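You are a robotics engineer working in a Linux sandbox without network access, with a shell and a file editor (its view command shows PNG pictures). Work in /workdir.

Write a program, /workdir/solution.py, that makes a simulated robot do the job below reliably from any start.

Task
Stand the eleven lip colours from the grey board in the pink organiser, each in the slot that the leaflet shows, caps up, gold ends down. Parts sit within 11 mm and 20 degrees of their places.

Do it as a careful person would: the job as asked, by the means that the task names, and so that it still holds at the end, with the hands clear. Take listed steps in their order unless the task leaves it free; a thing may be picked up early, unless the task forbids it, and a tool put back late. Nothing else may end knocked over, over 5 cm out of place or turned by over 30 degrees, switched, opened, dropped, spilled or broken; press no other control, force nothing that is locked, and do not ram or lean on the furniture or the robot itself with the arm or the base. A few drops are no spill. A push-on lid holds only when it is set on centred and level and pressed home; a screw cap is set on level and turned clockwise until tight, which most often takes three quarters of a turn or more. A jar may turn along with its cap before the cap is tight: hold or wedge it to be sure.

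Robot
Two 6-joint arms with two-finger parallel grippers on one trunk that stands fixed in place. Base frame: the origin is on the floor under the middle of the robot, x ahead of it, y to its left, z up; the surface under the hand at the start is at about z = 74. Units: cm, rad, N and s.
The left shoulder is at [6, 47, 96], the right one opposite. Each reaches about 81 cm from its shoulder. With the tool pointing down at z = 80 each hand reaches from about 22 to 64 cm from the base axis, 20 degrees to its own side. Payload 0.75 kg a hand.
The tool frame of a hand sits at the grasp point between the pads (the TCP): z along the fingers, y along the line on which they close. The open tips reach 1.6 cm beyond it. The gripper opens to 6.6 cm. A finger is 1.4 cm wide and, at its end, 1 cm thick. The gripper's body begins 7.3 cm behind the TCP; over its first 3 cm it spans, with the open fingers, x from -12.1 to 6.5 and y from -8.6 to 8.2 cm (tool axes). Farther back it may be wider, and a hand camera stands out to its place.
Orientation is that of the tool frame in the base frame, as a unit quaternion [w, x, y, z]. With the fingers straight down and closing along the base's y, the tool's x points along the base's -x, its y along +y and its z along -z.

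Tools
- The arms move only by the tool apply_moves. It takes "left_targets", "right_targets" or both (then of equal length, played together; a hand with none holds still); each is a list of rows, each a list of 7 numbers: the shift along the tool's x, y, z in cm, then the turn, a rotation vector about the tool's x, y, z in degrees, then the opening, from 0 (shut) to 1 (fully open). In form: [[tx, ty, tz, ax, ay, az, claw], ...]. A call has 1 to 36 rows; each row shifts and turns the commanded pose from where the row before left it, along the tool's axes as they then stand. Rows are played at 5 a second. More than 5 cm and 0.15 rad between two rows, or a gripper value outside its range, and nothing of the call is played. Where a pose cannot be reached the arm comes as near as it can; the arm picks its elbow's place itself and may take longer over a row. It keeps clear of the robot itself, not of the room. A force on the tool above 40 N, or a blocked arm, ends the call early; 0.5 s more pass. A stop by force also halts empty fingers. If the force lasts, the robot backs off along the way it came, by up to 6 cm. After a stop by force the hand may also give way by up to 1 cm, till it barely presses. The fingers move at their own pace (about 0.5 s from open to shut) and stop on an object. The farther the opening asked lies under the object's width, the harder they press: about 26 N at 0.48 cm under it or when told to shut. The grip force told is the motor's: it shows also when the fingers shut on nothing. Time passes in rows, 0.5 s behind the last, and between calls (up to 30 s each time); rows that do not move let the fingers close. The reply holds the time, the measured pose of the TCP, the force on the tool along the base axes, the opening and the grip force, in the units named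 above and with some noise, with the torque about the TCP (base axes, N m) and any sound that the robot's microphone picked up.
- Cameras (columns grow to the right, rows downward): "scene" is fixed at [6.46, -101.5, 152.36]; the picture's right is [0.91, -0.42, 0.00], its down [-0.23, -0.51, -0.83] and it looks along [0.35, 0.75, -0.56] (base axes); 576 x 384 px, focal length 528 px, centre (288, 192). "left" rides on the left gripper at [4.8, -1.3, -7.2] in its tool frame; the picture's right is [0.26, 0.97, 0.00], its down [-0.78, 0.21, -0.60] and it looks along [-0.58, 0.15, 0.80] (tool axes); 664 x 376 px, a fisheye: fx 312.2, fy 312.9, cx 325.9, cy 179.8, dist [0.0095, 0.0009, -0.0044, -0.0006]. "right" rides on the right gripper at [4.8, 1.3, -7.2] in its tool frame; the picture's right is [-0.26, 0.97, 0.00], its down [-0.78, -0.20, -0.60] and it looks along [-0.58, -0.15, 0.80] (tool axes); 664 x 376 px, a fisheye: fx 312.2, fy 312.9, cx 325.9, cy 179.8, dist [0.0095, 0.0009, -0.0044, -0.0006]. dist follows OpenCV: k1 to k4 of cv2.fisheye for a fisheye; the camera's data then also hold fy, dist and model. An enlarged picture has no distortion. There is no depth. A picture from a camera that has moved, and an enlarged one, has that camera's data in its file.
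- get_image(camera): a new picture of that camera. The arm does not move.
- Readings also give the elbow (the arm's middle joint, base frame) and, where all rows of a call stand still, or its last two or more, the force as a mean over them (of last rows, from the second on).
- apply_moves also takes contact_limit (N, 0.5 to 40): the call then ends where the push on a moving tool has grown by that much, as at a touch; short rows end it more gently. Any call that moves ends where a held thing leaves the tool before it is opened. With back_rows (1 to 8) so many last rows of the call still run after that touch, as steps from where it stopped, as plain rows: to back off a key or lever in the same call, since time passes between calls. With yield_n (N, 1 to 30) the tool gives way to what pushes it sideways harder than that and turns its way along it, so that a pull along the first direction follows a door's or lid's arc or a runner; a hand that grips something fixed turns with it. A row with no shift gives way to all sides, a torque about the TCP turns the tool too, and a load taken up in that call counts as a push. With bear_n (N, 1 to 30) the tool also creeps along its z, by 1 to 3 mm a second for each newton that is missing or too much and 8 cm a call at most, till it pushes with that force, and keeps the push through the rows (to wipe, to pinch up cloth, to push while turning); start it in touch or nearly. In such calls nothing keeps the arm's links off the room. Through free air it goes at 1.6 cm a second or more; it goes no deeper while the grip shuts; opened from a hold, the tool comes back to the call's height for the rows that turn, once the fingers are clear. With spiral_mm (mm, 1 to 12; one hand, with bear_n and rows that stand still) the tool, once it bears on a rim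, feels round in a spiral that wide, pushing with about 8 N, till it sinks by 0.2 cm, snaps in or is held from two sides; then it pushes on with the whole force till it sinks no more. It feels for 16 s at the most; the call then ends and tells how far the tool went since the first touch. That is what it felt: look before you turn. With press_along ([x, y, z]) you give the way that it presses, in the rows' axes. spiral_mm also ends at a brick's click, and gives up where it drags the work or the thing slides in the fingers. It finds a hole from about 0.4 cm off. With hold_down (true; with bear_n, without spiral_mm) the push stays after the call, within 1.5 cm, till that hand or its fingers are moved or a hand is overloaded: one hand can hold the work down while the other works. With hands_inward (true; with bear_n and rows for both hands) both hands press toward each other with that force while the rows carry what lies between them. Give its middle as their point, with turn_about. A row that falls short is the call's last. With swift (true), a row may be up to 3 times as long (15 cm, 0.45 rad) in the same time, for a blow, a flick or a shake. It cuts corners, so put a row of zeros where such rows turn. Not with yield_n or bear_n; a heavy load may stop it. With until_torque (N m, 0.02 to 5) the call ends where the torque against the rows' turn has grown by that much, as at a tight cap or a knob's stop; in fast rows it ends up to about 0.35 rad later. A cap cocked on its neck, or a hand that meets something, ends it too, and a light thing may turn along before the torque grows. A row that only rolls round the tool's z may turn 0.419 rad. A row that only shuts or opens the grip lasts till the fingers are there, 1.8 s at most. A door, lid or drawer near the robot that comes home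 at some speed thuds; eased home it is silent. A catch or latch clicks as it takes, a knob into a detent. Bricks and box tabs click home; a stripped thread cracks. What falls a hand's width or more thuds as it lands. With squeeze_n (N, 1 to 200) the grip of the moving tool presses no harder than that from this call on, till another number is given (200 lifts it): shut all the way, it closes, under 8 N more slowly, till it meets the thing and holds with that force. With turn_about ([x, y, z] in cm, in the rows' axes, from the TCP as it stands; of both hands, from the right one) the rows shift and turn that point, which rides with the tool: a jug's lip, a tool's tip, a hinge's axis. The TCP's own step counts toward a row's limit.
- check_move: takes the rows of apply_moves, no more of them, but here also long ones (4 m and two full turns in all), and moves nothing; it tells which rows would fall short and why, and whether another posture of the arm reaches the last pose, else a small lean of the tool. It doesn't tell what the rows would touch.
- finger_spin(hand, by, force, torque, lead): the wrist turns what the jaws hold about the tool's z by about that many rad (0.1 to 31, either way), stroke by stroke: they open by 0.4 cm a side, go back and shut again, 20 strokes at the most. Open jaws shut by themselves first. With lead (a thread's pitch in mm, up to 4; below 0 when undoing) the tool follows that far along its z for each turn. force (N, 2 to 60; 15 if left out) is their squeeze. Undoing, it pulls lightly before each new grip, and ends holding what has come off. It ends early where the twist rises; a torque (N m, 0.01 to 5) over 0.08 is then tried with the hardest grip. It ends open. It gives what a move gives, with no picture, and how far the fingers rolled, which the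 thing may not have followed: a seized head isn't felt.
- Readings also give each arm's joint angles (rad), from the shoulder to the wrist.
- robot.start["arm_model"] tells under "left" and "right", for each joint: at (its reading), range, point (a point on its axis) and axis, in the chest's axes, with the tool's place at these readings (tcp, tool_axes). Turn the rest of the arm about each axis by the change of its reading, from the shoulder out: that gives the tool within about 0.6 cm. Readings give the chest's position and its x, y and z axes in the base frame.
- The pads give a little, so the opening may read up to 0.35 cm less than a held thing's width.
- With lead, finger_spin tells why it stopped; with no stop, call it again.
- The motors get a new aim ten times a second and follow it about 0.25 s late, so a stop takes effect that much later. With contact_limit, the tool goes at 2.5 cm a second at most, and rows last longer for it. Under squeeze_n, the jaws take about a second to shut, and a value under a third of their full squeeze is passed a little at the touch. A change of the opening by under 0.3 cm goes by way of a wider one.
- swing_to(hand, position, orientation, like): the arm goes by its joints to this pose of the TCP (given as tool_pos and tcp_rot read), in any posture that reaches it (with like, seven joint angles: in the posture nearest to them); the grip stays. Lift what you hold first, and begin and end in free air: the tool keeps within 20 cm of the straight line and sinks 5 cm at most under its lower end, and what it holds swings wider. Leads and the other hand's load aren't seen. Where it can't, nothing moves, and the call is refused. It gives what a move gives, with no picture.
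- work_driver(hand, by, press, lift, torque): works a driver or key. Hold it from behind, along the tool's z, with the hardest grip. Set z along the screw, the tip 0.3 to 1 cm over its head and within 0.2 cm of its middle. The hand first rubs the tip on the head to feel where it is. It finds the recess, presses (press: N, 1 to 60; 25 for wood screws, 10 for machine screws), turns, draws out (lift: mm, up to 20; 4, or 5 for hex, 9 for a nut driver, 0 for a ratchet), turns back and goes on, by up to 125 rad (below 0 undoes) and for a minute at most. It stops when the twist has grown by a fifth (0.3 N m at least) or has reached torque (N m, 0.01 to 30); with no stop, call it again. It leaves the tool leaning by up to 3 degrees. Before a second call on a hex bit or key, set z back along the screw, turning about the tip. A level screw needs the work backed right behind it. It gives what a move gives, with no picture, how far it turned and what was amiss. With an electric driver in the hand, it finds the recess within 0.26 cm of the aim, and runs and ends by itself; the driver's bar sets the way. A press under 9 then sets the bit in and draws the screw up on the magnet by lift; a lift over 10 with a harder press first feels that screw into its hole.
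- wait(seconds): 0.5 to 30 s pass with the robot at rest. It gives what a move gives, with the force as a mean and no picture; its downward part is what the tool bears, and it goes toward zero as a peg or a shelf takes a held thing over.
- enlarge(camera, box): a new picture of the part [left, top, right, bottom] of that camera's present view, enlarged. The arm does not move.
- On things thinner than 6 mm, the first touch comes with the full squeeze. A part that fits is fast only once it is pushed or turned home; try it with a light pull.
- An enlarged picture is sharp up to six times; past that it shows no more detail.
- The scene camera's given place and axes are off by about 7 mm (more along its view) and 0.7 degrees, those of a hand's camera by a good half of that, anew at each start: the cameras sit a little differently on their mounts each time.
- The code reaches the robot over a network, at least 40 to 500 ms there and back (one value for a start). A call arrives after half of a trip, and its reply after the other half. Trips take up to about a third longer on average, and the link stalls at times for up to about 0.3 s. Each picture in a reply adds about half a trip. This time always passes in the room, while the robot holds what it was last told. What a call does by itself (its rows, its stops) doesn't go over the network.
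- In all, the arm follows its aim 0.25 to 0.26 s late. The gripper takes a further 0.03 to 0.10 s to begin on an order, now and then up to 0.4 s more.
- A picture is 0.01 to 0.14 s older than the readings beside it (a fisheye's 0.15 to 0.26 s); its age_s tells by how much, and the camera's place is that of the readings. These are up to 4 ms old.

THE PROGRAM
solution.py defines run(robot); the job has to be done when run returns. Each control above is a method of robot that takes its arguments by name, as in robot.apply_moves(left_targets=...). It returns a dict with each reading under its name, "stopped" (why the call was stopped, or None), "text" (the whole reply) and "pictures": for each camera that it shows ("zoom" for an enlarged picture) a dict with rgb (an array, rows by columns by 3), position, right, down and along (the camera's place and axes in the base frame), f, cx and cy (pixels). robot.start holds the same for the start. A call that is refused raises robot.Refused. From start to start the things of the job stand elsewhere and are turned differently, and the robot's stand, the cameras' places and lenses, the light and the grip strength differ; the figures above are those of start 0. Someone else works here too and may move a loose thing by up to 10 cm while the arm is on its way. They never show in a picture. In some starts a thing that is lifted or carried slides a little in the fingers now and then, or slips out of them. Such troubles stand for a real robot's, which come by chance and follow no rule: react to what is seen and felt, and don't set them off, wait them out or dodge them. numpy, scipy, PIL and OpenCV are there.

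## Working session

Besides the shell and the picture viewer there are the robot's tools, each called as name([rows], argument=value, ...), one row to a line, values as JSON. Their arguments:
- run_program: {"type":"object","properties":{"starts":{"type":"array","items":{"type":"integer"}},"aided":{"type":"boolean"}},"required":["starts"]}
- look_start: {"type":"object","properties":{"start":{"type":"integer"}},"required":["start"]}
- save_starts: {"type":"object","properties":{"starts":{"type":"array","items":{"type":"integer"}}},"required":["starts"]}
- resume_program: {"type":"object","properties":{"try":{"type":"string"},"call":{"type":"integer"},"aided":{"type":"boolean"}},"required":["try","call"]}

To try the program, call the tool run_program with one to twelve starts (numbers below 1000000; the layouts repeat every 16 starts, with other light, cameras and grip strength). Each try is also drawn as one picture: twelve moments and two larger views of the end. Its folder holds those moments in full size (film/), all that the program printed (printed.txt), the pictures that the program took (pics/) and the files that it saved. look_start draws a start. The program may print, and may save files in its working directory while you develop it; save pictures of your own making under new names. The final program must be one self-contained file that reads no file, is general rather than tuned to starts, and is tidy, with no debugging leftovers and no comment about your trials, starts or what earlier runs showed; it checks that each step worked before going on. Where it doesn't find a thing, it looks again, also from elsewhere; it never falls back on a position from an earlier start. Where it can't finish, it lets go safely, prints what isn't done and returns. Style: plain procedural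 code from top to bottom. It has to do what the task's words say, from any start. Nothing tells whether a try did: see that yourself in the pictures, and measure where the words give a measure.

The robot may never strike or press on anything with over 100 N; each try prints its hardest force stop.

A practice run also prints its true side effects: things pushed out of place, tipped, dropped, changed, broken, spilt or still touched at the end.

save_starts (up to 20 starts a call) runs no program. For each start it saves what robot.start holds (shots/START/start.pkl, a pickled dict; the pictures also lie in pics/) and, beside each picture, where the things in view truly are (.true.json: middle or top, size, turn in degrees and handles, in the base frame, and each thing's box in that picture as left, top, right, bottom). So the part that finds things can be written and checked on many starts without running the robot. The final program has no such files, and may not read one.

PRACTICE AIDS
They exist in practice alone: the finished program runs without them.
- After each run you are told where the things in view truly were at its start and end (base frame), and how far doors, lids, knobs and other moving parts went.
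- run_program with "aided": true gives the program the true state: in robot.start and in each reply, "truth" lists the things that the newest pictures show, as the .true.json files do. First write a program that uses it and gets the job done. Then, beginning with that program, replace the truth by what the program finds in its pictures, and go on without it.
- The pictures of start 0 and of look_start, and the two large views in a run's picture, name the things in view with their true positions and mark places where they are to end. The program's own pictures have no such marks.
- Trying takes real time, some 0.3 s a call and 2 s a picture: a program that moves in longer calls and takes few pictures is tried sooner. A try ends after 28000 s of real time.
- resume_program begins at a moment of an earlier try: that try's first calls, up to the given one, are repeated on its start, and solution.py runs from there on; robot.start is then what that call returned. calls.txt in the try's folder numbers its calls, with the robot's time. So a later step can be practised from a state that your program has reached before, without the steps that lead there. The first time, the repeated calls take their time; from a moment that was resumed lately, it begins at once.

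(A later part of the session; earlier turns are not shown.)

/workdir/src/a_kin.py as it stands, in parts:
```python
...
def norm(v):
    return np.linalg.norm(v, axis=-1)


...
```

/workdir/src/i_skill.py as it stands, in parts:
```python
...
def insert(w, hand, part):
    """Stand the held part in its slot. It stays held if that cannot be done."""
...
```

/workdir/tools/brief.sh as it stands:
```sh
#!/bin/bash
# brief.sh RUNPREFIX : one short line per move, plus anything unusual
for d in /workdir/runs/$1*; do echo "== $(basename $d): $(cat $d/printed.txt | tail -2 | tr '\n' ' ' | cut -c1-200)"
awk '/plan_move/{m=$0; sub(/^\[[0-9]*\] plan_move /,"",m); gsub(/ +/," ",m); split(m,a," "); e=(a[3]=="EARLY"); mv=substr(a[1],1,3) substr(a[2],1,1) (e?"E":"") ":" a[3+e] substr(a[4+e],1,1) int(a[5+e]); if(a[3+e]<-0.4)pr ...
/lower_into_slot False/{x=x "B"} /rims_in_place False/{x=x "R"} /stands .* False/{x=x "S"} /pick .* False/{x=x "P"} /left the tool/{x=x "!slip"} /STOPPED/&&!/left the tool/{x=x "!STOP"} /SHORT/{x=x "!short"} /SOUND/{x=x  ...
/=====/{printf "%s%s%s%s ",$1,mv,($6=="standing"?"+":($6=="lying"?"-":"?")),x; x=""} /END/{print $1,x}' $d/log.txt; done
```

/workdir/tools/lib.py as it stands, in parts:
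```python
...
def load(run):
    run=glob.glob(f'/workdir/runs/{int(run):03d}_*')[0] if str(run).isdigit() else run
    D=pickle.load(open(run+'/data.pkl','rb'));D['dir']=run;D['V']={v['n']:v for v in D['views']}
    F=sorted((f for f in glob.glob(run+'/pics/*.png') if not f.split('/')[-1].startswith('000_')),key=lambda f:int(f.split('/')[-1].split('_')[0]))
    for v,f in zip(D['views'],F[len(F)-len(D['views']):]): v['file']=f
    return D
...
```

run_program(starts=[132,128,133,134,135,136,139,142,143,138])

```text
start 132: the program ran to its end; ended at 998 s after 500 calls; force stops 0; side effects: none; picture: runs/021_start132/film.png
truly, at the start (base frame, cm): pink stepped organiser middle [41.8, -0.5, 77.7], turned 133.0 degrees; red lip gloss middle [42.7, -21.1, 75.7], turned -98.0 degrees; yellow lip gloss middle [57.4, 20.1, 75.7], turned -85.0 degrees; purple lip gloss middle [43.3, 9.1, 75.7], turned 80.0 degrees; green lip gloss middle [56.1, -15.9, 75.7], turned 93.0 degrees; blue lip tint middle [55.0, -27.4, 75.7], turned -102.0 degrees; orange lip tint middle [43.4, 20.9, 75.7], turned -102.0 degrees; pink lip tint middle [57.3, 8.3, 75.7], turned -94.0 degrees; teal lip tint middle [41.7, -15.1, 75.7], turned -81.0 degrees; black lipstick middle [43.8, 14.9, 75.8], turned -87.0 degrees; white lipstick middle [40.8, -27.3, 75.8], turned 76.0 degrees; brown lipstick middle [57.0, 14.1, 75.8], turned 99.0 degrees; grey felt board middle [49.4, -3.4, 74.4], turned -92.0 degrees; lilac t-shirt middle [59.8, 44.8, 78.8]
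truly, at the end (base frame, cm): pink stepped organiser middle [41.8, -0.5, 77.7], turned 133.0 degrees; red lip gloss middle [42.5, -5.4, 82.9], turned 32.0 degrees; yellow lip gloss middle [40.9, -3.3, 82.9], turned -16.0 degrees; purple lip gloss middle [39.0, -1.5, 82.9], turned 175.0 degrees; green lip gloss middle [37.2, 0.4, 82.9], turned -97.0 degrees; blue lip tint middle [44.5, -3.7, 80.8], turned -146.0 degrees; orange lip tint middle [42.6, -1.8, 80.8], turned -144.0 degrees; pink lip tint middle [40.8, 0.5, 80.8], turned 138.0 degrees; teal lip tint middle [39.1, 2.2, 80.8], turned 134.0 degrees; black lipstick middle [46.5, -1.6, 78.9], turned 160.0 degrees; white lipstick middle [44.7, 0.3, 78.9], turned 164.0 degrees; brown lipstick middle [41.1, 4.3, 78.9], turned 145.0 degrees
All eleven lip colours stand in their slots.

start 128: the program ran to its end; ended at 884 s after 404 calls; force stops 0; side effects: none; picture: runs/021_start128/film.png
truly, at the start (base frame, cm): pink stepped organiser middle [53.5, -7.5, 77.7], turned -164.0 degrees; red lip gloss middle [36.8, -26.1, 75.7], turned -98.0 degrees; yellow lip gloss middle [51.0, 15.3, 75.7], turned -85.0 degrees; purple lip gloss middle [37.1, 4.1, 75.7], turned 80.0 degrees; green lip gloss middle [50.2, -20.7, 75.7], turned 93.0 degrees; blue lip tint middle [49.3, -32.3, 75.7], turned -102.0 degrees; orange lip tint middle [37.0, 15.9, 75.7], turned -102.0 degrees; pink lip tint middle [51.1, 3.5, 75.7], turned -94.0 degrees; teal lip tint middle [35.8, -20.1, 75.7], turned -81.0 degrees; black lipstick middle [37.4, 9.9, 75.8], turned -87.0 degrees; white lipstick middle [35.0, -32.4, 75.8], turned 76.0 degrees; brown lipstick middle [50.6, 9.3, 75.8], turned 99.0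 degrees; grey felt board middle [43.3, -8.3, 74.4], turned -92.0 degrees; lilac t-shirt middle [54.8, 39.8, 78.8]; white washing basket middle [52.5, 39.0, 78.5], turned 180.0 degrees
truly, at the end (base frame, cm): pink stepped organiser middle [53.5, -7.5, 77.7], turned -164.0 degrees; red lip gloss middle [58.2, -9.2, 82.9], turned -101.0 degrees; yellow lip gloss middle [55.7, -9.8, 82.9], turned -98.0 degrees; purple lip gloss middle [52.9, -10.5, 82.9], turned -115.0 degrees; green lip gloss middle [50.4, -10.9, 82.9], turned -124.0 degrees; blue lip tint middle [57.2, -6.4, 80.8], turned -162.0 degrees; orange lip tint middle [54.8, -7.3, 80.8], turned -167.0 degrees; pink lip tint middle [52.3, -7.9, 80.8], turned -165.0 degrees; teal lip tint middle [49.6, -8.7, 80.8], turned -74.0 degrees; black lipstick middle [56.6, -3.7, 78.9], turned -165.0 degrees; white lipstick middle [54.1, -4.7, 78.9], turned -99.0 degrees; brown lipstick middle [48.9, -6.0, 78.9], turned -172.0 degrees; white washing basket middle [52.5, 39.0, 78.5], turned 180.0 degrees; lilac t-shirt middle [54.8, 39.8, 78.8]; folded lilac t-shirt middle [46.9, -58.4, 76.9], turned -89.0 degrees
All eleven lip colours stand in their slots.

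start 133: the program ran to its end; ended at 1346 s after 612 calls; force stops 0; side effects: none; picture: runs/021_start133/film.png
truly, at the start (base frame, cm): pink stepped organiser middle [41.9, -1.2, 77.7], turned 32.0 degrees; red lip gloss middle [48.1, -20.2, 75.7], turned -94.0 degrees; yellow lip gloss middle [59.5, 22.1, 75.7], turned -81.0 degrees; purple lip gloss middle [46.4, 10.0, 75.7], turned 84.0 degrees; green lip gloss middle [61.1, -13.9, 75.7], turned 97.0 degrees; blue lip tint middle [60.9, -25.5, 75.7], turned -98.0 degrees; orange lip tint middle [45.5, 21.8, 75.7], turned -98.0 degrees; pink lip tint middle [60.4, 10.3, 75.7], turned -90.0 degrees; teal lip tint middle [46.7, -14.2, 75.7], turned -77.0 degrees; black lipstick middle [46.4, 15.8, 75.8], turned -83.0 degrees; white lipstick middle [46.8, -26.5, 75.8], turned 80.0 degrees; brown lipstick middle [59.6, 16.1, 75.8], turned 103.0 degrees; lilac t-shirt middle [64.7, 44.8, 78.8]; white washing basket middle [62.5, 44.0, 78.5], turned -180.0 degrees; grey felt board middle [53.4, -2.0, 74.4], turned -88.0 degrees
truly, at the end (base frame, cm): pink stepped organiser middle [41.4, -0.8, 77.7], turned 43.0 degrees; red lip gloss middle [36.7, -1.4, 82.9], turned 4.0 degrees; yellow lip gloss middle [38.7, 0.4, 82.9], turned 14.0 degrees; purple lip gloss middle [40.8, 2.1, 82.9], turned -69.0 degrees; green lip gloss middle [42.5, 3.9, 82.9], turned 34.0 degrees; blue lip tint middle [38.6, -3.4, 80.8], turned -46.0 degrees; orange lip tint middle [40.3, -1.6, 80.8], turned 42.0 degrees; pink lip tint middle [42.3, 0.2, 80.8], turned 44.0 degrees; teal lip tint middle [44.4, 2.2, 80.8], turned 40.0 degrees; black lipstick middle [40.2, -5.5, 78.9], turned 3.0 degrees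; white lipstick middle [42.4, -3.6, 78.9], turned 42.0 degrees; brown lipstick middle [46.2, 0.2, 78.9], turned -176.0 degrees
All eleven lip colours stand in their slots.

start 134: the program ran to its end; ended at 814 s after 404 calls; force stops 0; side effects: none; picture: runs/021_start134/film.png
truly, at the start (base frame, cm): pink stepped organiser middle [46.3, -10.7, 77.7], turned -150.0 degrees; red lip gloss middle [37.1, -31.0, 75.7], turned -93.0 degrees; yellow lip gloss middle [48.0, 11.3, 75.7], turned -80.0 degrees; purple lip gloss middle [35.0, -0.9, 75.7], turned 85.0 degrees; green lip gloss middle [50.0, -24.6, 75.7], turned 98.0 degrees; blue lip tint middle [49.9, -36.2, 75.7], turned -97.0 degrees; orange lip tint middle [34.0, 10.9, 75.7], turned -97.0 degrees; pink lip tint middle [49.0, -0.4, 75.7], turned -89.0 degrees; teal lip tint middle [35.6, -25.1, 75.7], turned -76.0 degrees; black lipstick middle [34.9, 4.9, 75.8], turned -82.0 degrees; white lipstick middle [35.8, -37.4, 75.8], turned 81.0 degrees; brown lipstick middle [48.1, 5.3, 75.8], turned 104.0 degrees; grey felt board middle [42.2, -12.8, 74.4], turned -87.0 degrees; lilac t-shirt middle [54.8, 34.8, 78.8]; white washing basket middle [52.5, 34.0, 78.5], turned 180.0 degrees
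truly, at the end (base frame, cm): pink stepped organiser middle [46.4, -10.6, 77.7], turned -149.0 degrees; red lip gloss middle [51.2, -10.9, 82.9], turned -120.0 degrees; yellow lip gloss middle [48.8, -12.3, 82.9], turned -108.0 degrees; purple lip gloss middle [46.6, -13.6, 82.9], turned -111.0 degrees; green lip gloss middle [44.4, -15.0, 82.9], turned -111.0 degrees; blue lip tint middle [49.9, -8.6, 80.8], turned -156.0 degrees; orange lip tint middle [47.5, -9.9, 80.8], turned -155.0 degrees; pink lip tint middle [45.5, -11.3, 80.8], turned -161.0 degrees; teal lip tint middle [42.8, -12.6, 80.8], turned -142.0 degrees; black lipstick middle [48.4, -6.4, 78.9], turned -170.0 degrees; white lipstick middle [46.1, -7.5, 78.9], turned -114.0 degrees; brown lipstick middle [41.5, -10.3, 78.9], turned -143.0 degrees; lilac t-shirt middle [54.8, 34.8, 78.8]; white washing basket middle [52.5, 34.0, 78.5], turned 180.0 degrees; grey felt board middle [42.2, -12.8, 74.4], turned -87.0 degrees
All eleven lip colours stand in their slots.

start 135: the program ran to its end; ended at 980 s after 532 calls; force stops 0; side effects: none; picture: runs/021_start135/film.png
truly, at the start (base frame, cm): pink stepped organiser middle [48.5, -3.7, 77.7], turned -15.0 degrees; red lip gloss middle [45.5, -19.0, 75.7], turned -97.0 degrees; yellow lip gloss middle [59.1, 22.6, 75.7], turned -84.0 degrees; purple lip gloss middle [45.4, 11.2, 75.7], turned 81.0 degrees; green lip gloss middle [58.8, -13.4, 75.7], turned 94.0 degrees; blue lip tint middle [58.0, -25.0, 75.7], turned -101.0 degrees; orange lip tint middle [45.1, 23.0, 75.7], turned -101.0 degrees; pink lip tint middle [59.3, 10.8, 75.7], turned -93.0 degrees; teal lip tint middle [44.4, -13.0, 75.7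], turned -80.0 degrees; black lipstick middle [45.6, 17.0, 75.8], turned -86.0 degrees; white lipstick middle [43.8, -25.3, 75.8], turned 77.0 degrees; brown lipstick middle [58.8, 16.6, 75.8], turned 100.0 degrees; grey felt board middle [51.8, -1.1, 74.4], turned -91.0 degrees; white washing basket middle [62.5, 44.0, 78.5], turned 180.0 degrees; lilac t-shirt middle [64.8, 44.8, 78.8]
truly, at the end (base frame, cm): pink stepped organiser middle [54.6, -1.6, 77.7], turned -12.0 degrees; red lip gloss middle [51.0, 1.8, 82.9], turned -61.0 degrees; yellow lip gloss middle [53.9, 1.3, 82.9], turned -72.0 degrees; purple lip gloss middle [56.4, 0.8, 82.9], turned -103.0 degrees; green lip gloss middle [59.1, 0.3, 82.9], turned -23.0 degrees; blue lip tint middle [50.5, -0.6, 80.8], turned -16.0 degrees; orange lip tint middle [53.2, -1.0, 80.8], turned -102.0 degrees; pink lip tint middle [55.8, -1.6, 80.8], turned -20.0 degrees; teal lip tint middle [58.5, -2.3, 80.8], turned -13.0 degrees; black lipstick middle [49.9, -3.3, 78.9], turned -13.0 degrees; white lipstick middle [52.6, -3.9, 78.9], turned 16.0 degrees; brown lipstick middle [57.9, -5.0, 78.9], turned -15.0 degrees
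All eleven lip colours stand in their slots.

start 136: the program ran to its end; ended at 888 s after 423 calls; force stops 0; side effects: none; picture: runs/021_start136/film.png
truly, at the start (base frame, cm): pink stepped organiser middle [55.3, -12.6, 77.7], turned -4.0 degrees; red lip gloss middle [36.7, -30.2, 75.7], turned -99.0 degrees; yellow lip gloss middle [51.6, 11.0, 75.7], turned -86.0 degrees; purple lip gloss middle [37.5, 0.0, 75.7], turned 79.0 degrees; green lip gloss middle [50.2, -25.0, 75.7], turned 92.0 degrees; blue lip tint middle [49.1, -36.5, 75.7], turned -103.0 degrees; orange lip tint middle [37.6, 11.8, 75.7], turned -103.0 degrees; pink lip tint middle [51.4, -0.8, 75.7], turned -95.0 degrees; teal lip tint middle [35.8, -24.1, 75.7], turned -82.0 degrees; black lipstick middle [37.9, 5.8, 75.8], turned -88.0 degrees; white lipstick middle [34.9, -36.4, 75.8], turned 75.0 degrees; brown lipstick middle [51.1, 5.0, 75.8], turned 98.0 degrees; grey felt board middle [43.5, -12.5, 74.4], turned -93.0 degrees; lilac t-shirt middle [54.8, 34.8, 78.8]; white washing basket middle [52.5, 34.0, 78.5], turned 180.0 degrees
truly, at the end (base frame, cm): pink stepped organiser middle [55.3, -12.6, 77.7], turned -4.0 degrees; red lip gloss middle [51.7, -9.5, 82.9], turned -84.0 degrees; yellow lip gloss middle [54.4, -9.7, 82.9], turned -85.0 degrees; purple lip gloss middle [57.1, -10.0, 82.9], turned -86.0 degrees; green lip gloss middle [59.5, -10.1, 82.9], turned -4.0 degrees; blue lip tint middle [51.4, -12.2, 80.8], turned -93.0 degrees; orange lip tint middle [54.1, -12.4, 80.8], turned -4.0 degrees; pink lip tint middle [56.9, -12.5, 80.8], turned -10.0 degrees; teal lip tint middle [59.4, -12.8, 80.8], turned -4.0 degrees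; black lipstick middle [51.2, -15.0, 78.9], turned -46.0 degrees; white lipstick middle [53.8, -15.1, 78.9], turned -6.0 degrees; brown lipstick middle [59.1, -15.4, 78.9], turned -16.0 degrees; lilac t-shirt middle [54.8, 34.8, 78.8]; white washing basket middle [52.5, 34.0, 78.5], turned 180.0 degrees
All eleven lip colours stand in their slots.

start 139: the program ran to its end; ended at 1033 s after 457 calls; force stops 0; side effects: none; picture: runs/021_start139/film.png
truly, at the start (base frame, cm): pink stepped organiser middle [40.7, 2.3, 77.7], turned -175.0 degrees; red lip gloss middle [46.4, -16.1, 75.7], turned -98.0 degrees; yellow lip gloss middle [61.0, 25.1, 75.7], turned -85.0 degrees; purple lip gloss middle [47.0, 14.1, 75.7], turned 80.0 degrees; green lip gloss middle [59.8, -10.9, 75.7], turned 93.0 degrees; blue lip tint middle [58.8, -22.4, 75.7], turned -102.0 degrees; orange lip tint middle [47.0, 25.9, 75.7], turned -102.0 degrees; pink lip tint middle [61.0, 13.3, 75.7], turned -94.0 degrees; teal lip tint middle [45.5, -10.1, 75.7], turned -81.0 degrees; black lipstick middle [47.4, 19.8, 75.8], turned -87.0 degrees; white lipstick middle [44.6, -22.4, 75.8], turned 76.0 degrees; brown lipstick middle [60.6, 19.1, 75.8], turned 99.0 degrees; grey felt board middle [53.1, 1.6, 74.4], turned -92.0 degrees; white washing basket middle [62.5, 49.0, 78.5], turned 180.0 degrees
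truly, at the end (base frame, cm): pink stepped organiser middle [40.7, 2.3, 77.7], turned -175.0 degrees; red lip gloss middle [45.1, 0.1, 82.9], turned -94.0 degrees; yellow lip gloss middle [42.3, -0.2, 82.9], turned -95.0 degrees; purple lip gloss middle [39.5, -0.5, 82.9], turned -117.0 degrees; green lip gloss middle [37.0, -0.8, 82.9], turned -65.0 degrees; blue lip tint middle [44.8, 2.5, 80.8], turned -173.0 degrees; orange lip tint middle [42.2, 2.2, 80.8], turned -174.0 degrees; pink lip tint middle [39.4, 2.0, 80.8], turned -179.0 degrees; teal lip tint middle [36.8, 1.8, 80.8], turned -175.0 degrees; black lipstick middle [44.5, 5.4, 78.9], turned 147.0 degrees; white lipstick middle [41.8, 5.1, 78.9], turned -175.0 degrees; brown lipstick middle [36.5, 4.7, 78.9], turned -174.0 degrees
All eleven lip colours stand in their slots.

start 142: the program ran to its end; ended at 816 s after 404 calls; force stops 0; side effects: none; picture: runs/021_start142/film.png
truly, at the start (base frame, cm): pink stepped organiser middle [39.0, -6.7, 77.7], turned -112.0 degrees; red lip gloss middle [40.7, -27.2, 75.7], turned -99.0 degrees; yellow lip gloss middle [55.9, 13.8, 75.7], turned -86.0 degrees; purple lip gloss middle [41.7, 3.0, 75.7], turned 79.0 degrees; green lip gloss middle [54.1, -22.1, 75.7], turned 92.0 degrees; blue lip tint middle [52.9, -33.7, 75.7], turned -103.0 degrees; orange lip tint middle [41.9, 14.8, 75.7], turned -103.0 degrees; pink lip tint middle [55.6, 2.0, 75.7], turned -95.0 degrees; teal lip tint middle [39.8, -21.2, 75.7], turned -82.0 degrees; black lipstick middle [42.2, 8.8, 75.8], turned -88.0 degrees; white lipstick middle [38.7, -33.4, 75.8], turned 75.0 degrees; brown lipstick middle [55.4, 7.9, 75.8], turned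 98.0 degrees; grey felt board middle [47.6, -9.6, 74.4], turned -93.0 degrees; white washing basket middle [57.5, 39.0, 78.5], turned -180.0 degrees; lilac t-shirt middle [59.7, 39.8, 78.8]
truly, at the end (base frame, cm): pink stepped organiser middle [39.0, -6.6, 77.7], turned -112.0 degrees; red lip gloss middle [43.0, -3.8, 82.9], turned -114.0 degrees; yellow lip gloss middle [42.0, -6.5, 82.9], turned -81.0 degrees; purple lip gloss middle [41.2, -8.9, 82.9], turned -57.0 degrees; green lip gloss middle [40.2, -11.4, 82.9], turned -74.0 degrees; blue lip tint middle [40.6, -3.0, 80.8], turned -115.0 degrees; orange lip tint middle [39.7, -5.3, 80.8], turned -113.0 degrees; pink lip tint middle [38.5, -7.9, 80.8], turned -107.0 degrees; teal lip tint middle [37.6, -10.4, 80.8], turned -113.0 degrees; black lipstick middle [38.1, -2.0, 78.9], turned -111.0 degrees; white lipstick middle [36.9, -4.4, 78.9], turned -75.0 degrees; brown lipstick middle [35.1, -9.5, 78.9], turned -134.0 degrees
All eleven lip colours stand in their slots.

start 143: the program ran to its end; ended at 1126 s after 468 calls; force stops 0; side effects: none; picture: runs/021_start143/film.png
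truly, at the start (base frame, cm): pink stepped organiser middle [39.6, 1.0, 77.7], turned -5.0 degrees; red lip gloss middle [41.2, -14.2, 75.7], turned -96.0 degrees; yellow lip gloss middle [54.1, 27.6, 75.7], turned -83.0 degrees; purple lip gloss middle [40.5, 16.0, 75.7], turned 82.0 degrees; green lip gloss middle [54.4, -8.4, 75.7], turned 95.0 degrees; blue lip tint middle [53.8, -20.0, 75.7], turned -100.0 degrees; orange lip tint middle [40.1, 27.8, 75.7], turned -100.0 degrees; pink lip tint middle [54.5, 15.8, 75.7], turned -92.0 degrees; teal lip tint middle [40.0, -8.2, 75.7], turned -79.0 degrees; black lipstick middle [40.7, 21.8, 75.8], turned -85.0 degrees; white lipstick middle [39.6, -20.5, 75.8], turned 78.0 degrees; brown lipstick middle [53.9, 21.6, 75.8], turned 101.0 degrees; grey felt board middle [47.1, 3.8, 74.4], turned -90.0 degrees; lilac t-shirt middle [59.8, 49.8, 78.8]; white washing basket middle [57.5, 49.0, 78.5], turned 180.0 degrees
truly, at the end (base frame, cm): pink stepped organiser middle [39.6, 1.0, 77.7], turned -5.0 degrees; red lip gloss middle [35.8, 4.1, 82.9], turned -56.0 degrees; yellow lip gloss middle [38.5, 4.0, 82.9], turned -59.0 degrees; purple lip gloss middle [41.3, 3.5, 82.9], turned -73.0 degrees; green lip gloss middle [43.6, 3.4, 82.9], turned -7.0 degrees; blue lip tint middle [35.4, 1.5, 80.8], turned -7.0 degrees; orange lip tint middle [38.4, 1.4, 80.8], turned -7.0 degrees; pink lip tint middle [41.0, 1.1, 80.8], turned 87.0 degrees; teal lip tint middle [43.6, 0.6, 80.8], turned -7.0 degrees; black lipstick middle [35.2, -1.3, 78.9], turned 3.0 degrees; white lipstick middle [37.9, -1.6, 78.9], turned 32.0 degrees; brown lipstick middle [43.3, -2.1, 78.9], turned -5.0 degrees; folded lilac t-shirt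 middle [51.9, -48.4, 76.9], turned -89.0 degrees
All eleven lip colours stand in their slots.

start 138: the program ran to its end; ended at 4492 s after 1892 calls; force stops 0; side effects: none; picture: runs/021_start138/film.png
truly, at the start (base frame, cm): pink stepped organiser middle [46.8, -9.8, 77.7], turned 87.0 degrees; red lip gloss middle [40.1, -26.9, 75.7], turned -95.0 degrees; yellow lip gloss middle [52.7, 15.0, 75.7], turned -82.0 degrees; purple lip gloss middle [39.2, 3.3, 75.7], turned 83.0 degrees; green lip gloss middle [53.2, -21.0, 75.7], turned 96.0 degrees; blue lip tint middle [52.7, -32.6, 75.7], turned -99.0 degrees; orange lip tint middle [38.7, 15.1, 75.7], turned -99.0 degrees; pink lip tint middle [53.2, 3.2, 75.7], turned -91.0 degrees; teal lip tint middle [38.8, -20.9, 75.7], turned -78.0 degrees; black lipstick middle [39.3, 9.1, 75.8], turned -84.0 degrees; white lipstick middle [38.5, -33.2, 75.8], turned 79.0 degrees; brown lipstick middle [52.5, 9.0, 75.8], turned 102.0 degrees; grey felt board middle [45.9, -8.9, 74.4], turned -89.0 degrees; white washing basket middle [57.5, 39.0, 78.5], turned 180.0 degrees; lilac t-shirt middle [59.8, 39.8, 78.8]
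truly, at the end (base frame, cm): pink stepped organiser middle [46.4, 2.6, 77.7], turned -155.0 degrees; red lip gloss middle [51.0, 1.7, 82.9], turned 139.0 degrees; yellow lip gloss middle [48.6, 0.4, 82.9], turned 138.0 degrees; purple lip gloss middle [46.5, 0.0, 82.9], turned 137.0 degrees; green lip gloss middle [44.2, -1.4, 82.9], turned 160.0 degrees; blue lip tint middle [49.2, 6.7, 79.6], turned 125.0 degrees; orange lip tint middle [47.6, 3.0, 80.8], turned 105.0 degrees; pink lip tint middle [45.3, 2.4, 80.8], turned 115.0 degrees; teal lip tint middle [42.7, 1.2, 80.8], turned -55.0 degrees; black lipstick middle [40.6, 13.4, 75.8], turned -90.0 degrees; white lipstick middle [46.4, 5.5, 78.9], turned 130.0 degrees; brown lipstick middle [41.4, 3.5, 78.9], turned -43.0 degrees
Not in the organiser: blue tint, black lipstick
```

```bash
cd /workdir; tools/brief.sh 021 | cut -c1-1800; cat tools/orgmoves.py
```

```text
== 021_start128: All eleven lip colours stand in their slots. 
[55]redg:0.97r55?P [82]redg:0.97r55+// [97]yelg:0.81l60- [120]yelg:0.97r55+ [144]purg:0.97r55+ [169]greg:0.94r65+ [183]blut:0.8r90- [210]blut:0.92l65+ [236]orat:0.49l55+ [250]pint:0.63l75- [277]pint:0.73l45+ [304]teat:0.67r65+ [308]blal:0.81l55-P [333]blal:0.76l65+ [361]whil:0.74r55+ [388]brol:0.98l55+ [404] 
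== 021_start132: All eleven lip colours stand in their slots. 
[78]redg:0.94r65+ [93]yelg:0.63l60- [97]yelg:0.94r55?P [126]yelg:0.94r55+ [151]purg:0.97l55+ [177]greg:0.94r55+ [191]blut:0.1r60- [218]blut:0.18l45+ [260]orat:0.02l65+^ [288]pint:0.38l60-^ [315]pint:0.62l45+ [331]teat:0.51r120- [359]teat:0.6l45+ [374]blal:0.9l90- [400]blal:0.98l55+ [415]whil:0.56r90- [431]whil:0.67r45- [458]whil:0.87l45+ [484]brol:0.98l55+ [500] 
== 021_start133: All eleven lip colours stand in their slots. 
[63]greg:0.98r55?P [91]greg:0.97r55+/ [115]purg:0.95l55+ [129]yelg:0.72l60- [153]yelg:0.9r45+ [178]redg:0.92r75+ [193]teat:0.8r90- [220]teat:0.88r55+ [236]pint:0.66l45- [261]pint:0.75r55+ [276]orat:0.37l90- [290]orat:0.51l105- [316]orat:0.65r45+ [334]blut:0.64r90- [360]blut:0.72r65+/ [378]brol:0.63l75-/ [392]brol:0.74l60- [454]brol:0.94r45?BBSS brol:-1.32r45(giveup) [485]brol:0.22r75?/U/P [503]brol:0.21r45-/ [528]brol:0.98r55+ [555]whil:0.98r55+ [571]blal:0.79l45- [597]blal:0.9r45+ [612] 
== 021_start134: All eleven lip colours stand in their slots. 
[78]redg:0.95r65+ [93]yelg:0.81l60- [117]yelg:0.98r55+ [141]purg:0.97r55+ [166]greg:0.92r75+ [192]teat:0.63r75+ [206]pint:0.41r75- [233]pint:0.51l45+ [258]orat:0.42l65+ [273]blut:0.5r90- [300]blut:0.58l45+ [326]blal:0.96l65+ [341]whil:0.85r90- [365]whil:0.94r55+ [389]brol:0.98r55+ [404] 
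== 021_start135: All eleven lip colours stand in their slots. 
[77]greg:0.97r65+ [104]purg:0.95l55+ [119]yelg:0.83l105- [145]yelg:0.97r55+ [173]redg:0.92r75+ [197]teat:0.9r75+ [214]pint:0.35l75- [241]pint:0.64r45+ [268]orat:0.42l65+ [296]blut:0.69r90-^ [356]blut:0.77r55?BBB!slip!snd [398]blut:0.77r55+/B [413]blal:0.88l90- [437]blal:0.99r55+ [462]whil:0.76r55+ [477]brol:0.86l75- [502]brol:0.97r55+ [532] ^
== 021_start136: All eleven lip colours stand in their slots. 
[80]greg:0.93r75+ [105]purg:0.96r55+ [122]yelg:0.83l105- [148]yelg:0.96r55+ [171]redg:0.96r55+ [195]teat:0.95r65+ [210]pint:0.56l45- [235]pint:0.66r45+ [250]orat:0.67l60- [276]orat:0.77r55+ [303]blut:0.72r65+ [318]brol:0.85l60- [344]brol:0.98r55+ [368]whil:0.91r65+ [383]blal:0.7l90- [408]blal:0.77r55+ [423] 
== 021_start138: Not in the organiser: blue tint, black lipstick 
[76]greg:0.95r65+ [101]purg:0.97r55+ [116]yelg:0.71l75- [141]yelg:0.84r65+ [165]redg:0.97r55+ [181]pintE:0.23l75- [197]teat:0.48r120- [221]teat:0.62l55+ [248]pint:0.35r55+ [277]orat:0.53l60-^ [304]orat:0.63r55+ [331]blut:0.68r75?^!snd!slipC [438]brol:0.29l65+////////SSSS [465]whil:0.74r55+ [480]blal:0.89l90- [609]blal:0.97r55-BB [639]blal:0.82l90-S [643]blal:0.96r55?P [781]blal:0.96r55-B [786]blal:0.76r75-//P [839]blal:0.96r55?/BSS [894]blal:0.96r55-/BBB [979]blal:0.95r55-S^BBB [1131]blal:0.75r55?//////SSSSRBBB!slip [1148]blal:0.5r90-/ [1207]blal:0.76l45-BBB [1284]blal:0.61l45-BBB [1363]blal:0.74l55-BRBB [1395]blal:0.38r90-S [1403]blal:0.74l45?P [1421]blal:0.35r90-/ [1429]blal:0.75l45?P [1529]blal:0.28r90-SS/////SSSS [1537]blal:0.7l45?P [1555]blal:0.25r75- [1559]blal:0.69l45-P [1574]blal:0.2r45- [1672]blal:0.72l45-RRBBB [1751]blal:0.76l45-SSBBB [1854]blal:0.79l45-SBBB [1874]blal:0.78l65?S/P [1892] S
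== 021_start139: All eleven lip colours stand in their slots. 
[77]redg:0.9r75+ [93]yelg:0.79l120- [117]yelg:0.96r55+ [157]purg:0.95l65+RR [184]greg:0.96r55+ [201]blut:0.78r60- [227]blut:0.95l45+ [241]orat:0.61l105- [268]orat:0.7l45+ [283]pint:0.6l60- [309]pint:0.77l55+ [324]teat:0.53r45- [350]teat:0.76l55+ [374]brol:0.99l55+ [390]whil:0.75r60- [414]whil:0.95l45+ [441]blal:0.75l65+ [457] 
== 021_start142: All eleven lip colours stand in their slots. 
[76]redg:0.99r55+ [91]yelg:0.6l60- [115]yelg:0.97r55+ [139]purg:0.91r65+ [162]greg:0.96r65+ [188]teat:0.97r55+ [206]pint:0.56l120- [230]pint:0.66r45+ [254]orat:0.59l65+ [269]blut:0.62r90- [295]blut:0.69r45+ [310]blal:0.91l90- [333]blal:0.99l55+ [357]whil:0.97r55+ [383]brol:0.97l65+ [404] S
== 021_start143: All eleven lip colours stand in their slots. 
[88]greg:0.99r55+ [112]purg:0.96l55+ [127]yelg:0.79l120- [153]yelg:0.93r55+ [175]redg:0.92r75+ [189]teat:0.9r90- [215]teat:0.99r55+ [232]pint:0.6l120- [243]pint:0.7r45?!slip [269]pint:0.67r45+/ [286]orat:0.53l60- [310]orat:0.71r55+ [325]blut:0.64r90- [348]blut:0.71r45+ [364]blal:0.8l120- [388]blal:0.94r45+ [411]whil:0.97r55+ [428]brol:0.7l45- [453]brol:0.88r65+ [468] 
import sys;sys.path.insert(0,'/workdir/tools')
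from lib import *
# when the organiser moved, and the greatest force changes
for d in sorted(glob.glob(f'/workdir/runs/{sys.argv[1]}*')):
    D=pickle.load(open(d+'/data.pkl','rb'));last=None;out=[];F=[]
    for c in D['calls']:
        r=c['r'];T=r.get('truth');T=T['things'] if isinstance(T,dict) else T
        if 'left_wrist_force' in r: F.append((max(norm(np.array(r[h+'_wrist_force'])) for h in HANDS),c['n']))
        for t in T or []:
            if t['name']=='pink stepped organiser':
                p=np.r_[t['centre'][:2],t['yaw']]
                if last is not None and (norm(p[:2]-last[0][:2])>0.15 or abs(p[2]-last[0][2])>1.1): out.append(f"[{last[1]}-{c['n']}]{p-last[0]}")
                last=(p,c['n'])
    print(d.split('/')[-1],*out,'F',[(round(f),n) for f,n in sorted(F)[-3:]])
```

View /workdir/runs/021_start138/film.png

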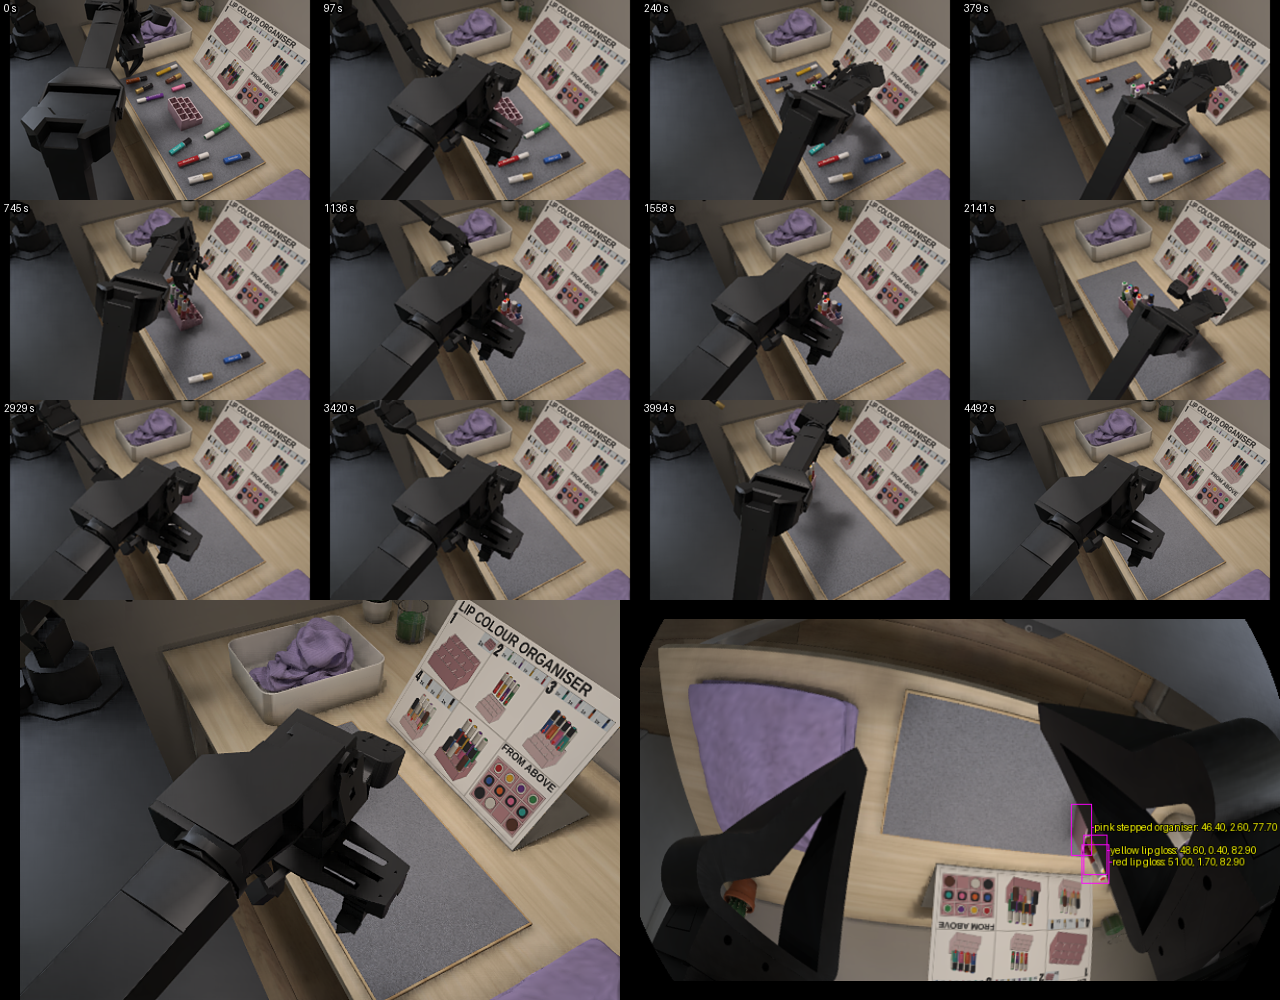

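```bash
cd /workdir && awk '{n=substr($1,2)+0; if(n>=304&&n<=440)print}' runs/021_start138/log.txt | grep -v "fit_organiser\|match_propped" | cut -c1-150 | head -90
```

```text
[304] fit_rod orange tint standing 0.7 top [ 0.27 -1.5  -0.14] foot [-0.06  0.27  0.05] 0.2s
[304] stands orange tint True [ 0.04 -0.21] 0.2s
[304] make_move ===== orange tint standing 2.1s
[305] set_gap right 0 0.0 0.0s
[307] nudge 85.3 [-0.32 -0.24 -0.55] [-6.4 -2.9  0.2] 0.0s
[308] nudge 84.3 [-0.15 -0.13 -0.27] [-5.2 -3.6  0. ] 0.0s
[308] begin_stroke True 0.0s
[309] nudge 84.3 [-0.04 -0.11 -1.2 ] [ 6.1  4.4 -0.8] 0.0s
[310] nudge 84.3 [ 0.   -0.06 -0.72] [ 6.2  4.4 -0.7] 0.0s
[311] nudge 84.3 [-0.3  -0.16 -0.84] [ 4.9  3.3 -1.8] 0.0s
[312] nudge 84.3 [-0.2  -0.01 -0.21] [-5.6 -4.   1.3] 0.0s
[313] straighten orange tint [ 0.04 -0.21] True
[314] set_gap right 6.6 6.58 0.0s
[317] fit_rod orange tint standing 0.7 top [ 0.22  0.35 -0.18] foot [-0.03  0.27 -0.17] 0.5s
[317] stands orange tint True [0.03 0.05] 0.5s
[317] plan_move blue tint  0.68 right 75.0 None 0.1s
[318] set_gap right 3.4 3.37 0.0s
[320] fit_rod blue tint lying 0.75 top [ 0.11  0.12 -0.08] foot [ 0.06  0.13 -0.08] 0.7s
[322] nudge 77.58 [-0.01  0.02  0.03] [-6.5 -0.5  0.9] 0.0s
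[323] nudge 76.88 [-0.06 -0.07 -0.17] [-5.3 -1.1  1.1] 0.0s
[324] set_gap right 0 1.7 0.0s
[325] pick blue tint True held 0.7s
[327] scan lost: [] doubtful 0 0.0s
[328] fit_rod blue tint held 0.73 top [ 0.01 -0.01 -0.01] foot [-0.04  0.25 -0.01] 0.3s
[329] SOUND ['heard: thud']
[330] STOPPED stopped in row 1 (right hand): the held thing left the tool; the commanded pose is now the measured one
[331] come_to_slot False 0.77 [-90.   6.] 1.3 0.0s
[331] make_move ===== blue tint lost 1.3s
[332] set_gap right 6.6 6.61 0.0s
[334] scan lost: ['blue tint'] doubtful 0 1.1s
[336] fit_rod blue tint lying 0.2 top [-0.41  0.01  0.37] foot [1.3  0.   0.54] 0.3s
[336] fit_rod blue tint lying-propped 0.48 top [-0.34 -0.72  1.15] foot [ 0.14 -0.46  1.17] 0.5s
[336] scan lost: ['blue tint'] doubtful 2 1.7s
[338] set_gap left 6.6 6.59 0.0s
[340] fit_rod blue tint lying 0.23 top [ 0.95  0.   -0.15] foot [-1.19 -0.    0.12] 0.5s
[340] fit_rod blue tint lying-propped 0.53 top [-0.28  0.92 -0.19] foot [-0.29 -1.04  0.03] 0.5s
[340] scan lost: ['blue tint'] doubtful 2 2.2s
[343] fit_rod blue tint lying-propped 0.32 top [ 0.35 -0.1   0.33] foot [0.51 0.17 0.33] 0.2s
[343] scan lost: ['blue tint'] doubtful 1 1.0s
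[346] scan lost: ['blue tint'] doubtful 0 0.9s
[348] scan lost: ['blue tint'] doubtful 0 0.9s
[351] scan lost: ['blue tint'] doubtful 0 0.9s
[354] fit_rod blue tint lying 0.21 top [ 0.79  0.   -1.27] foot [-0.75  0.   -1.13] 0.5s
[354] fit_rod blue tint lying-propped 0.54 top [-0.25  1.22 -0.11] foot [ 0.54 -0.8   0.16] 0.5s
[354] scan lost: ['blue tint'] doubtful 1 2.0s
[357] fit_rod blue tint lying-propped 0.26 top [-1.02  1.46  0.34] foot [-0.43  0.08  0.47] 0.2s
[357] scan lost: ['blue tint'] doubtful 1 0.9s
[360] scan lost: ['blue tint'] doubtful 0 0.7s
[363] fit_rod blue tint lying-propped 0.45 top [ 0.42 -0.59 -0.61] foot [-0.39  0.85 -0.45] 0.1s
[363] scan lost: ['blue tint'] doubtful 1 0.9s
[365] scan lost: ['blue tint'] doubtful 0 0.8s
[367] fit_rod blue tint lying-propped 0.55 top [ 0.3   0.43 -1.06] foot [-0.57 -0.48 -0.97] 0.3s
[367] scan lost: ['blue tint'] doubtful 1 1.3s
[369] fit_rod blue tint lying-propped 0.34 top [ 1.39 -1.11 -0.97] foot [-0.39  1.18 -0.47] 0.4s
[369] scan lost: ['blue tint'] doubtful 1 1.3s
[372] scan lost: ['blue tint'] doubtful 0 0.8s
[374] scan lost: ['blue tint'] doubtful 0 0.8s
[377] scan lost: ['blue tint'] doubtful 0 1.1s
[380] scan lost: ['blue tint'] doubtful 0 0.8s
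[383] scan lost: ['blue tint'] doubtful 0 1.2s
[385] scan lost: ['blue tint'] doubtful 0 1.1s
[387] scan lost: ['blue tint'] doubtful 0 0.9s
[390] scan lost: ['blue tint'] doubtful 0 0.9s
[392] scan lost: ['blue tint'] doubtful 0 0.9s
[394] scan lost: ['blue tint'] doubtful 0 0.9s
[398] fit_rod blue tint standing 0.47 top [ 0.04 -2.46 -0.51] foot [ 0.02  0.04 -0.15] 0.5s
[398] stands blue tint False [0. 0.] 0.5s
[402] fit_rod blue tint standing 0.0 top [0. 0. 0.] foot [0. 0. 0.] 0.3s
[402] stands blue tint False [0. 0.] 0.3s
[406] fit_rod blue tint standing 0.35 top [ 1.19 -0.44 -0.02] foot [-0.26  0.01  0.11] 0.5s
[406] stands blue tint False [0. 0.] 0.5s
[410] fit_rod blue tint standing 0.0 top [0. 0. 0.] foot [0. 0. 0.] 0.1s
[410] stands blue tint False [0. 0.] 0.1s
[410] plan_move brown lipstick  0.29 left 65.0 None 0.2s
[411] set_gap left 3.4 3.37 0.0s
[413] fit_rod brown lipstick lying 0.69 top [ 0.05  0.04 -0.06] foot [ 0.02  0.04 -0.06] 0.6s
[415] nudge 77.5 [0.34 0.02 0.25] [-3.2  3.3  1.1] 0.0s
[416] nudge 76.8 [ 0.11 -0.05  0.02] [-3.5  3.8  0.6] 0.0s
[417] set_gap left 0 1.89 0.0s
[418] pick brown lipstick True held 0.6s
[420] scan lost: [] doubtful 0 0.0s
[421] fit_rod brown lipstick held 0.73 top [-0.01 -0.08 -0.03] foot [-0.    0.17 -0.02] 0.5s
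[423] come_to_slot True 0.46 [100.  11.] 1.3 0.0s
[424] rims_in_place True 0.0s
[425] fit_rod brown lipstick held 0.64 top [-0.  0. -0.] foot [ 0.01  0.01 -0.  ] 0.4s
[426] nudge 80.05 [-0.3   0.25 -1.75] [ 5.4 -4.3 -2.1] 0.0s
[427] nudge 79.85 [-0.45  0.3  -1.62] [ 4.  -1.9 -1.9] 0.0s
[428] nudge 79.7 [ 0.16  0.06 -0.62] [ 0.  -0.5 -1.7] 0.0s
[429] nudge 79.6 [-0.1   0.16 -0.87] [ 5.5 -4.1 -1.5] 0.0s
[430] nudge 78.5 [ 0.03 -0.14  0.21] [-5.1  4.9  1.3] 0.0s
```

```bash
cd /workdir && cat tools/pics.py tools/calls.py; python - <<'E'
import sys;sys.path.insert(0,'/workdir/tools')
from lib import *
D=load('/workdir/runs/021_start138')
last=None
for v in D['views']:
    e=v['w']['estimate'][24:28]
    if last is None or norm(e[:2]-last[:2])>0.5 or abs(e[3]-last[3])>0.06: print(v['n'],e[:2].round(1),round(np.degrees(e[3])),end='; ');last=e
print([v['n'] for v in D['views'] if 300<v['n']<440])
E
```

```text
import sys;sys.path.insert(0,'/workdir/tools')
from lib import *
# pics.py RUN cols scale n... -> /tmp/m.png
D=load(sys.argv[1]);ims=[]
for n in map(int,sys.argv[4:]):
    im=cv2.resize(view_of(D,n)[1]['rgb'],None,fx=float(sys.argv[3]),fy=float(sys.argv[3]),interpolation=cv2.INTER_AREA);cv2.putText(im,str(n),(4,18),0,.6,(255,255,0),2);ims.append(im)
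sheet('/tmp/m.png',ims,int(sys.argv[2]))
import sys;sys.path.insert(0,'/workdir/tools')
from lib import *
# calls.py RUNDIR from to : pose, gap and force after each call
D=pickle.load(open('/workdir/runs/'+sys.argv[1]+'/data.pkl','rb'))
for c in D['calls']:
    r=c['r']
    if int(sys.argv[2])<=c['n']<=int(sys.argv[3]) and 'time' in r and 'left_tool_pos' in r:
        hs=[h for h in HANDS if h+'_targets' in c['k'] or c['k'].get('hand')==h] or HANDS
        print(c['n'],c['name'],r['time'],*[f"{h[0]} rows {len(c['k'].get(h+'_targets',[]))} p{np.array(r[h+'_tool_pos'])} z{pose_read(r,h)[1][:,2]} x{pose_read(r,h)[1][:,0]} gap {r[h+'_gripper_width']} F{np.array(r[h+'_wrist_force'])}" for h in hs],(r.get('stopped') or '')[:40])
5 [45. -3.] 0; 7 [46.6 -9. ] 88; 37 [47.1 -9.5] 87; 839 [45.4 -6.6] 98; 863 [46.  -6.2] 103; 877 [46.4 -5.9] 107; 898 [47.1 -5.3] 114; 949 [47.4 -4.8] 120; 961 [47.7 -4.3] 124; 983 [48.1 -3.7] 132; 1100 [48.5 -2.6] 140; 1162 [48.5 -2. ] 144; 1178 [48.8 -0.9] 154; 1189 [48.8 -0.1] 161; 1212 [48.9  0.5] 167; 1250 [48.8  1.6] 175; 1265 [48.4  2.3] 182; 1288 [48.2  2.9] 188; 1322 [47.7  3.6] 195; 1347 [47.2  3.7] 199; 1367 [47.   4.1] 202; 1600 [46.2  4.5] 208; 1611 [45.9  4.8] 213; 1634 [45.4  5.6] 220; 1676 [45.1  4.3] 220; 1716 [44.8  3.9] 221; 1755 [46.6  3. ] 205; [301, 304, 316, 317, 320, 327, 328, 334, 336, 340, 343, 346, 348, 351, 354, 357, 360, 363, 365, 367, 369, 372, 374, 377, 380, 383, 385, 387, 390, 392, 394, 397, 398, 401, 402, 405, 406, 409, 410, 413, 420, 421, 424, 425, 435, 438]
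```

```bash
cd /workdir && python tools/pics.py /workdir/runs/021_start138 3 0.66 327 336 340 397 398 401 405 406 409 && python tools/calls.py 021_start138 326 332
```

```text
326 apply_moves 769.4 r rows 35 p[ 46.65 -17.13  93.08] z[-0.02  0.44 -0.9 ] x[-0.3   0.85  0.42] gap 1.7 F[5.8 2.7 0.5] 
329 apply_moves 776.2 r rows 19 p[ 49.2  -14.21  89.49] z[-0.05  0.94 -0.34] x[0.07 0.34 0.94] gap 0.01 F[2.1 0.3 1.1] 
330 apply_moves 777.2 r rows 5 p[ 49.18 -14.21  89.45] z[-0.05  0.94 -0.34] x[0.08 0.34 0.94] gap 0.01 F[-1.6  0.2  0.1] stopped in row 1 (right hand): the held 
331 swing_to 778.3 r rows 0 p[ 49.09 -14.22  89.13] z[-0.05  0.94 -0.34] x[0.08 0.35 0.93] gap 0.01 F[0.1 0.2 2. ] 
332 apply_moves 779.8 r rows 1 p[ 49.07 -14.25  88.88] z[-0.05  0.94 -0.35] x[0.08 0.35 0.93] gap 6.61 F[ 0.2  0.  -0.1] 
```

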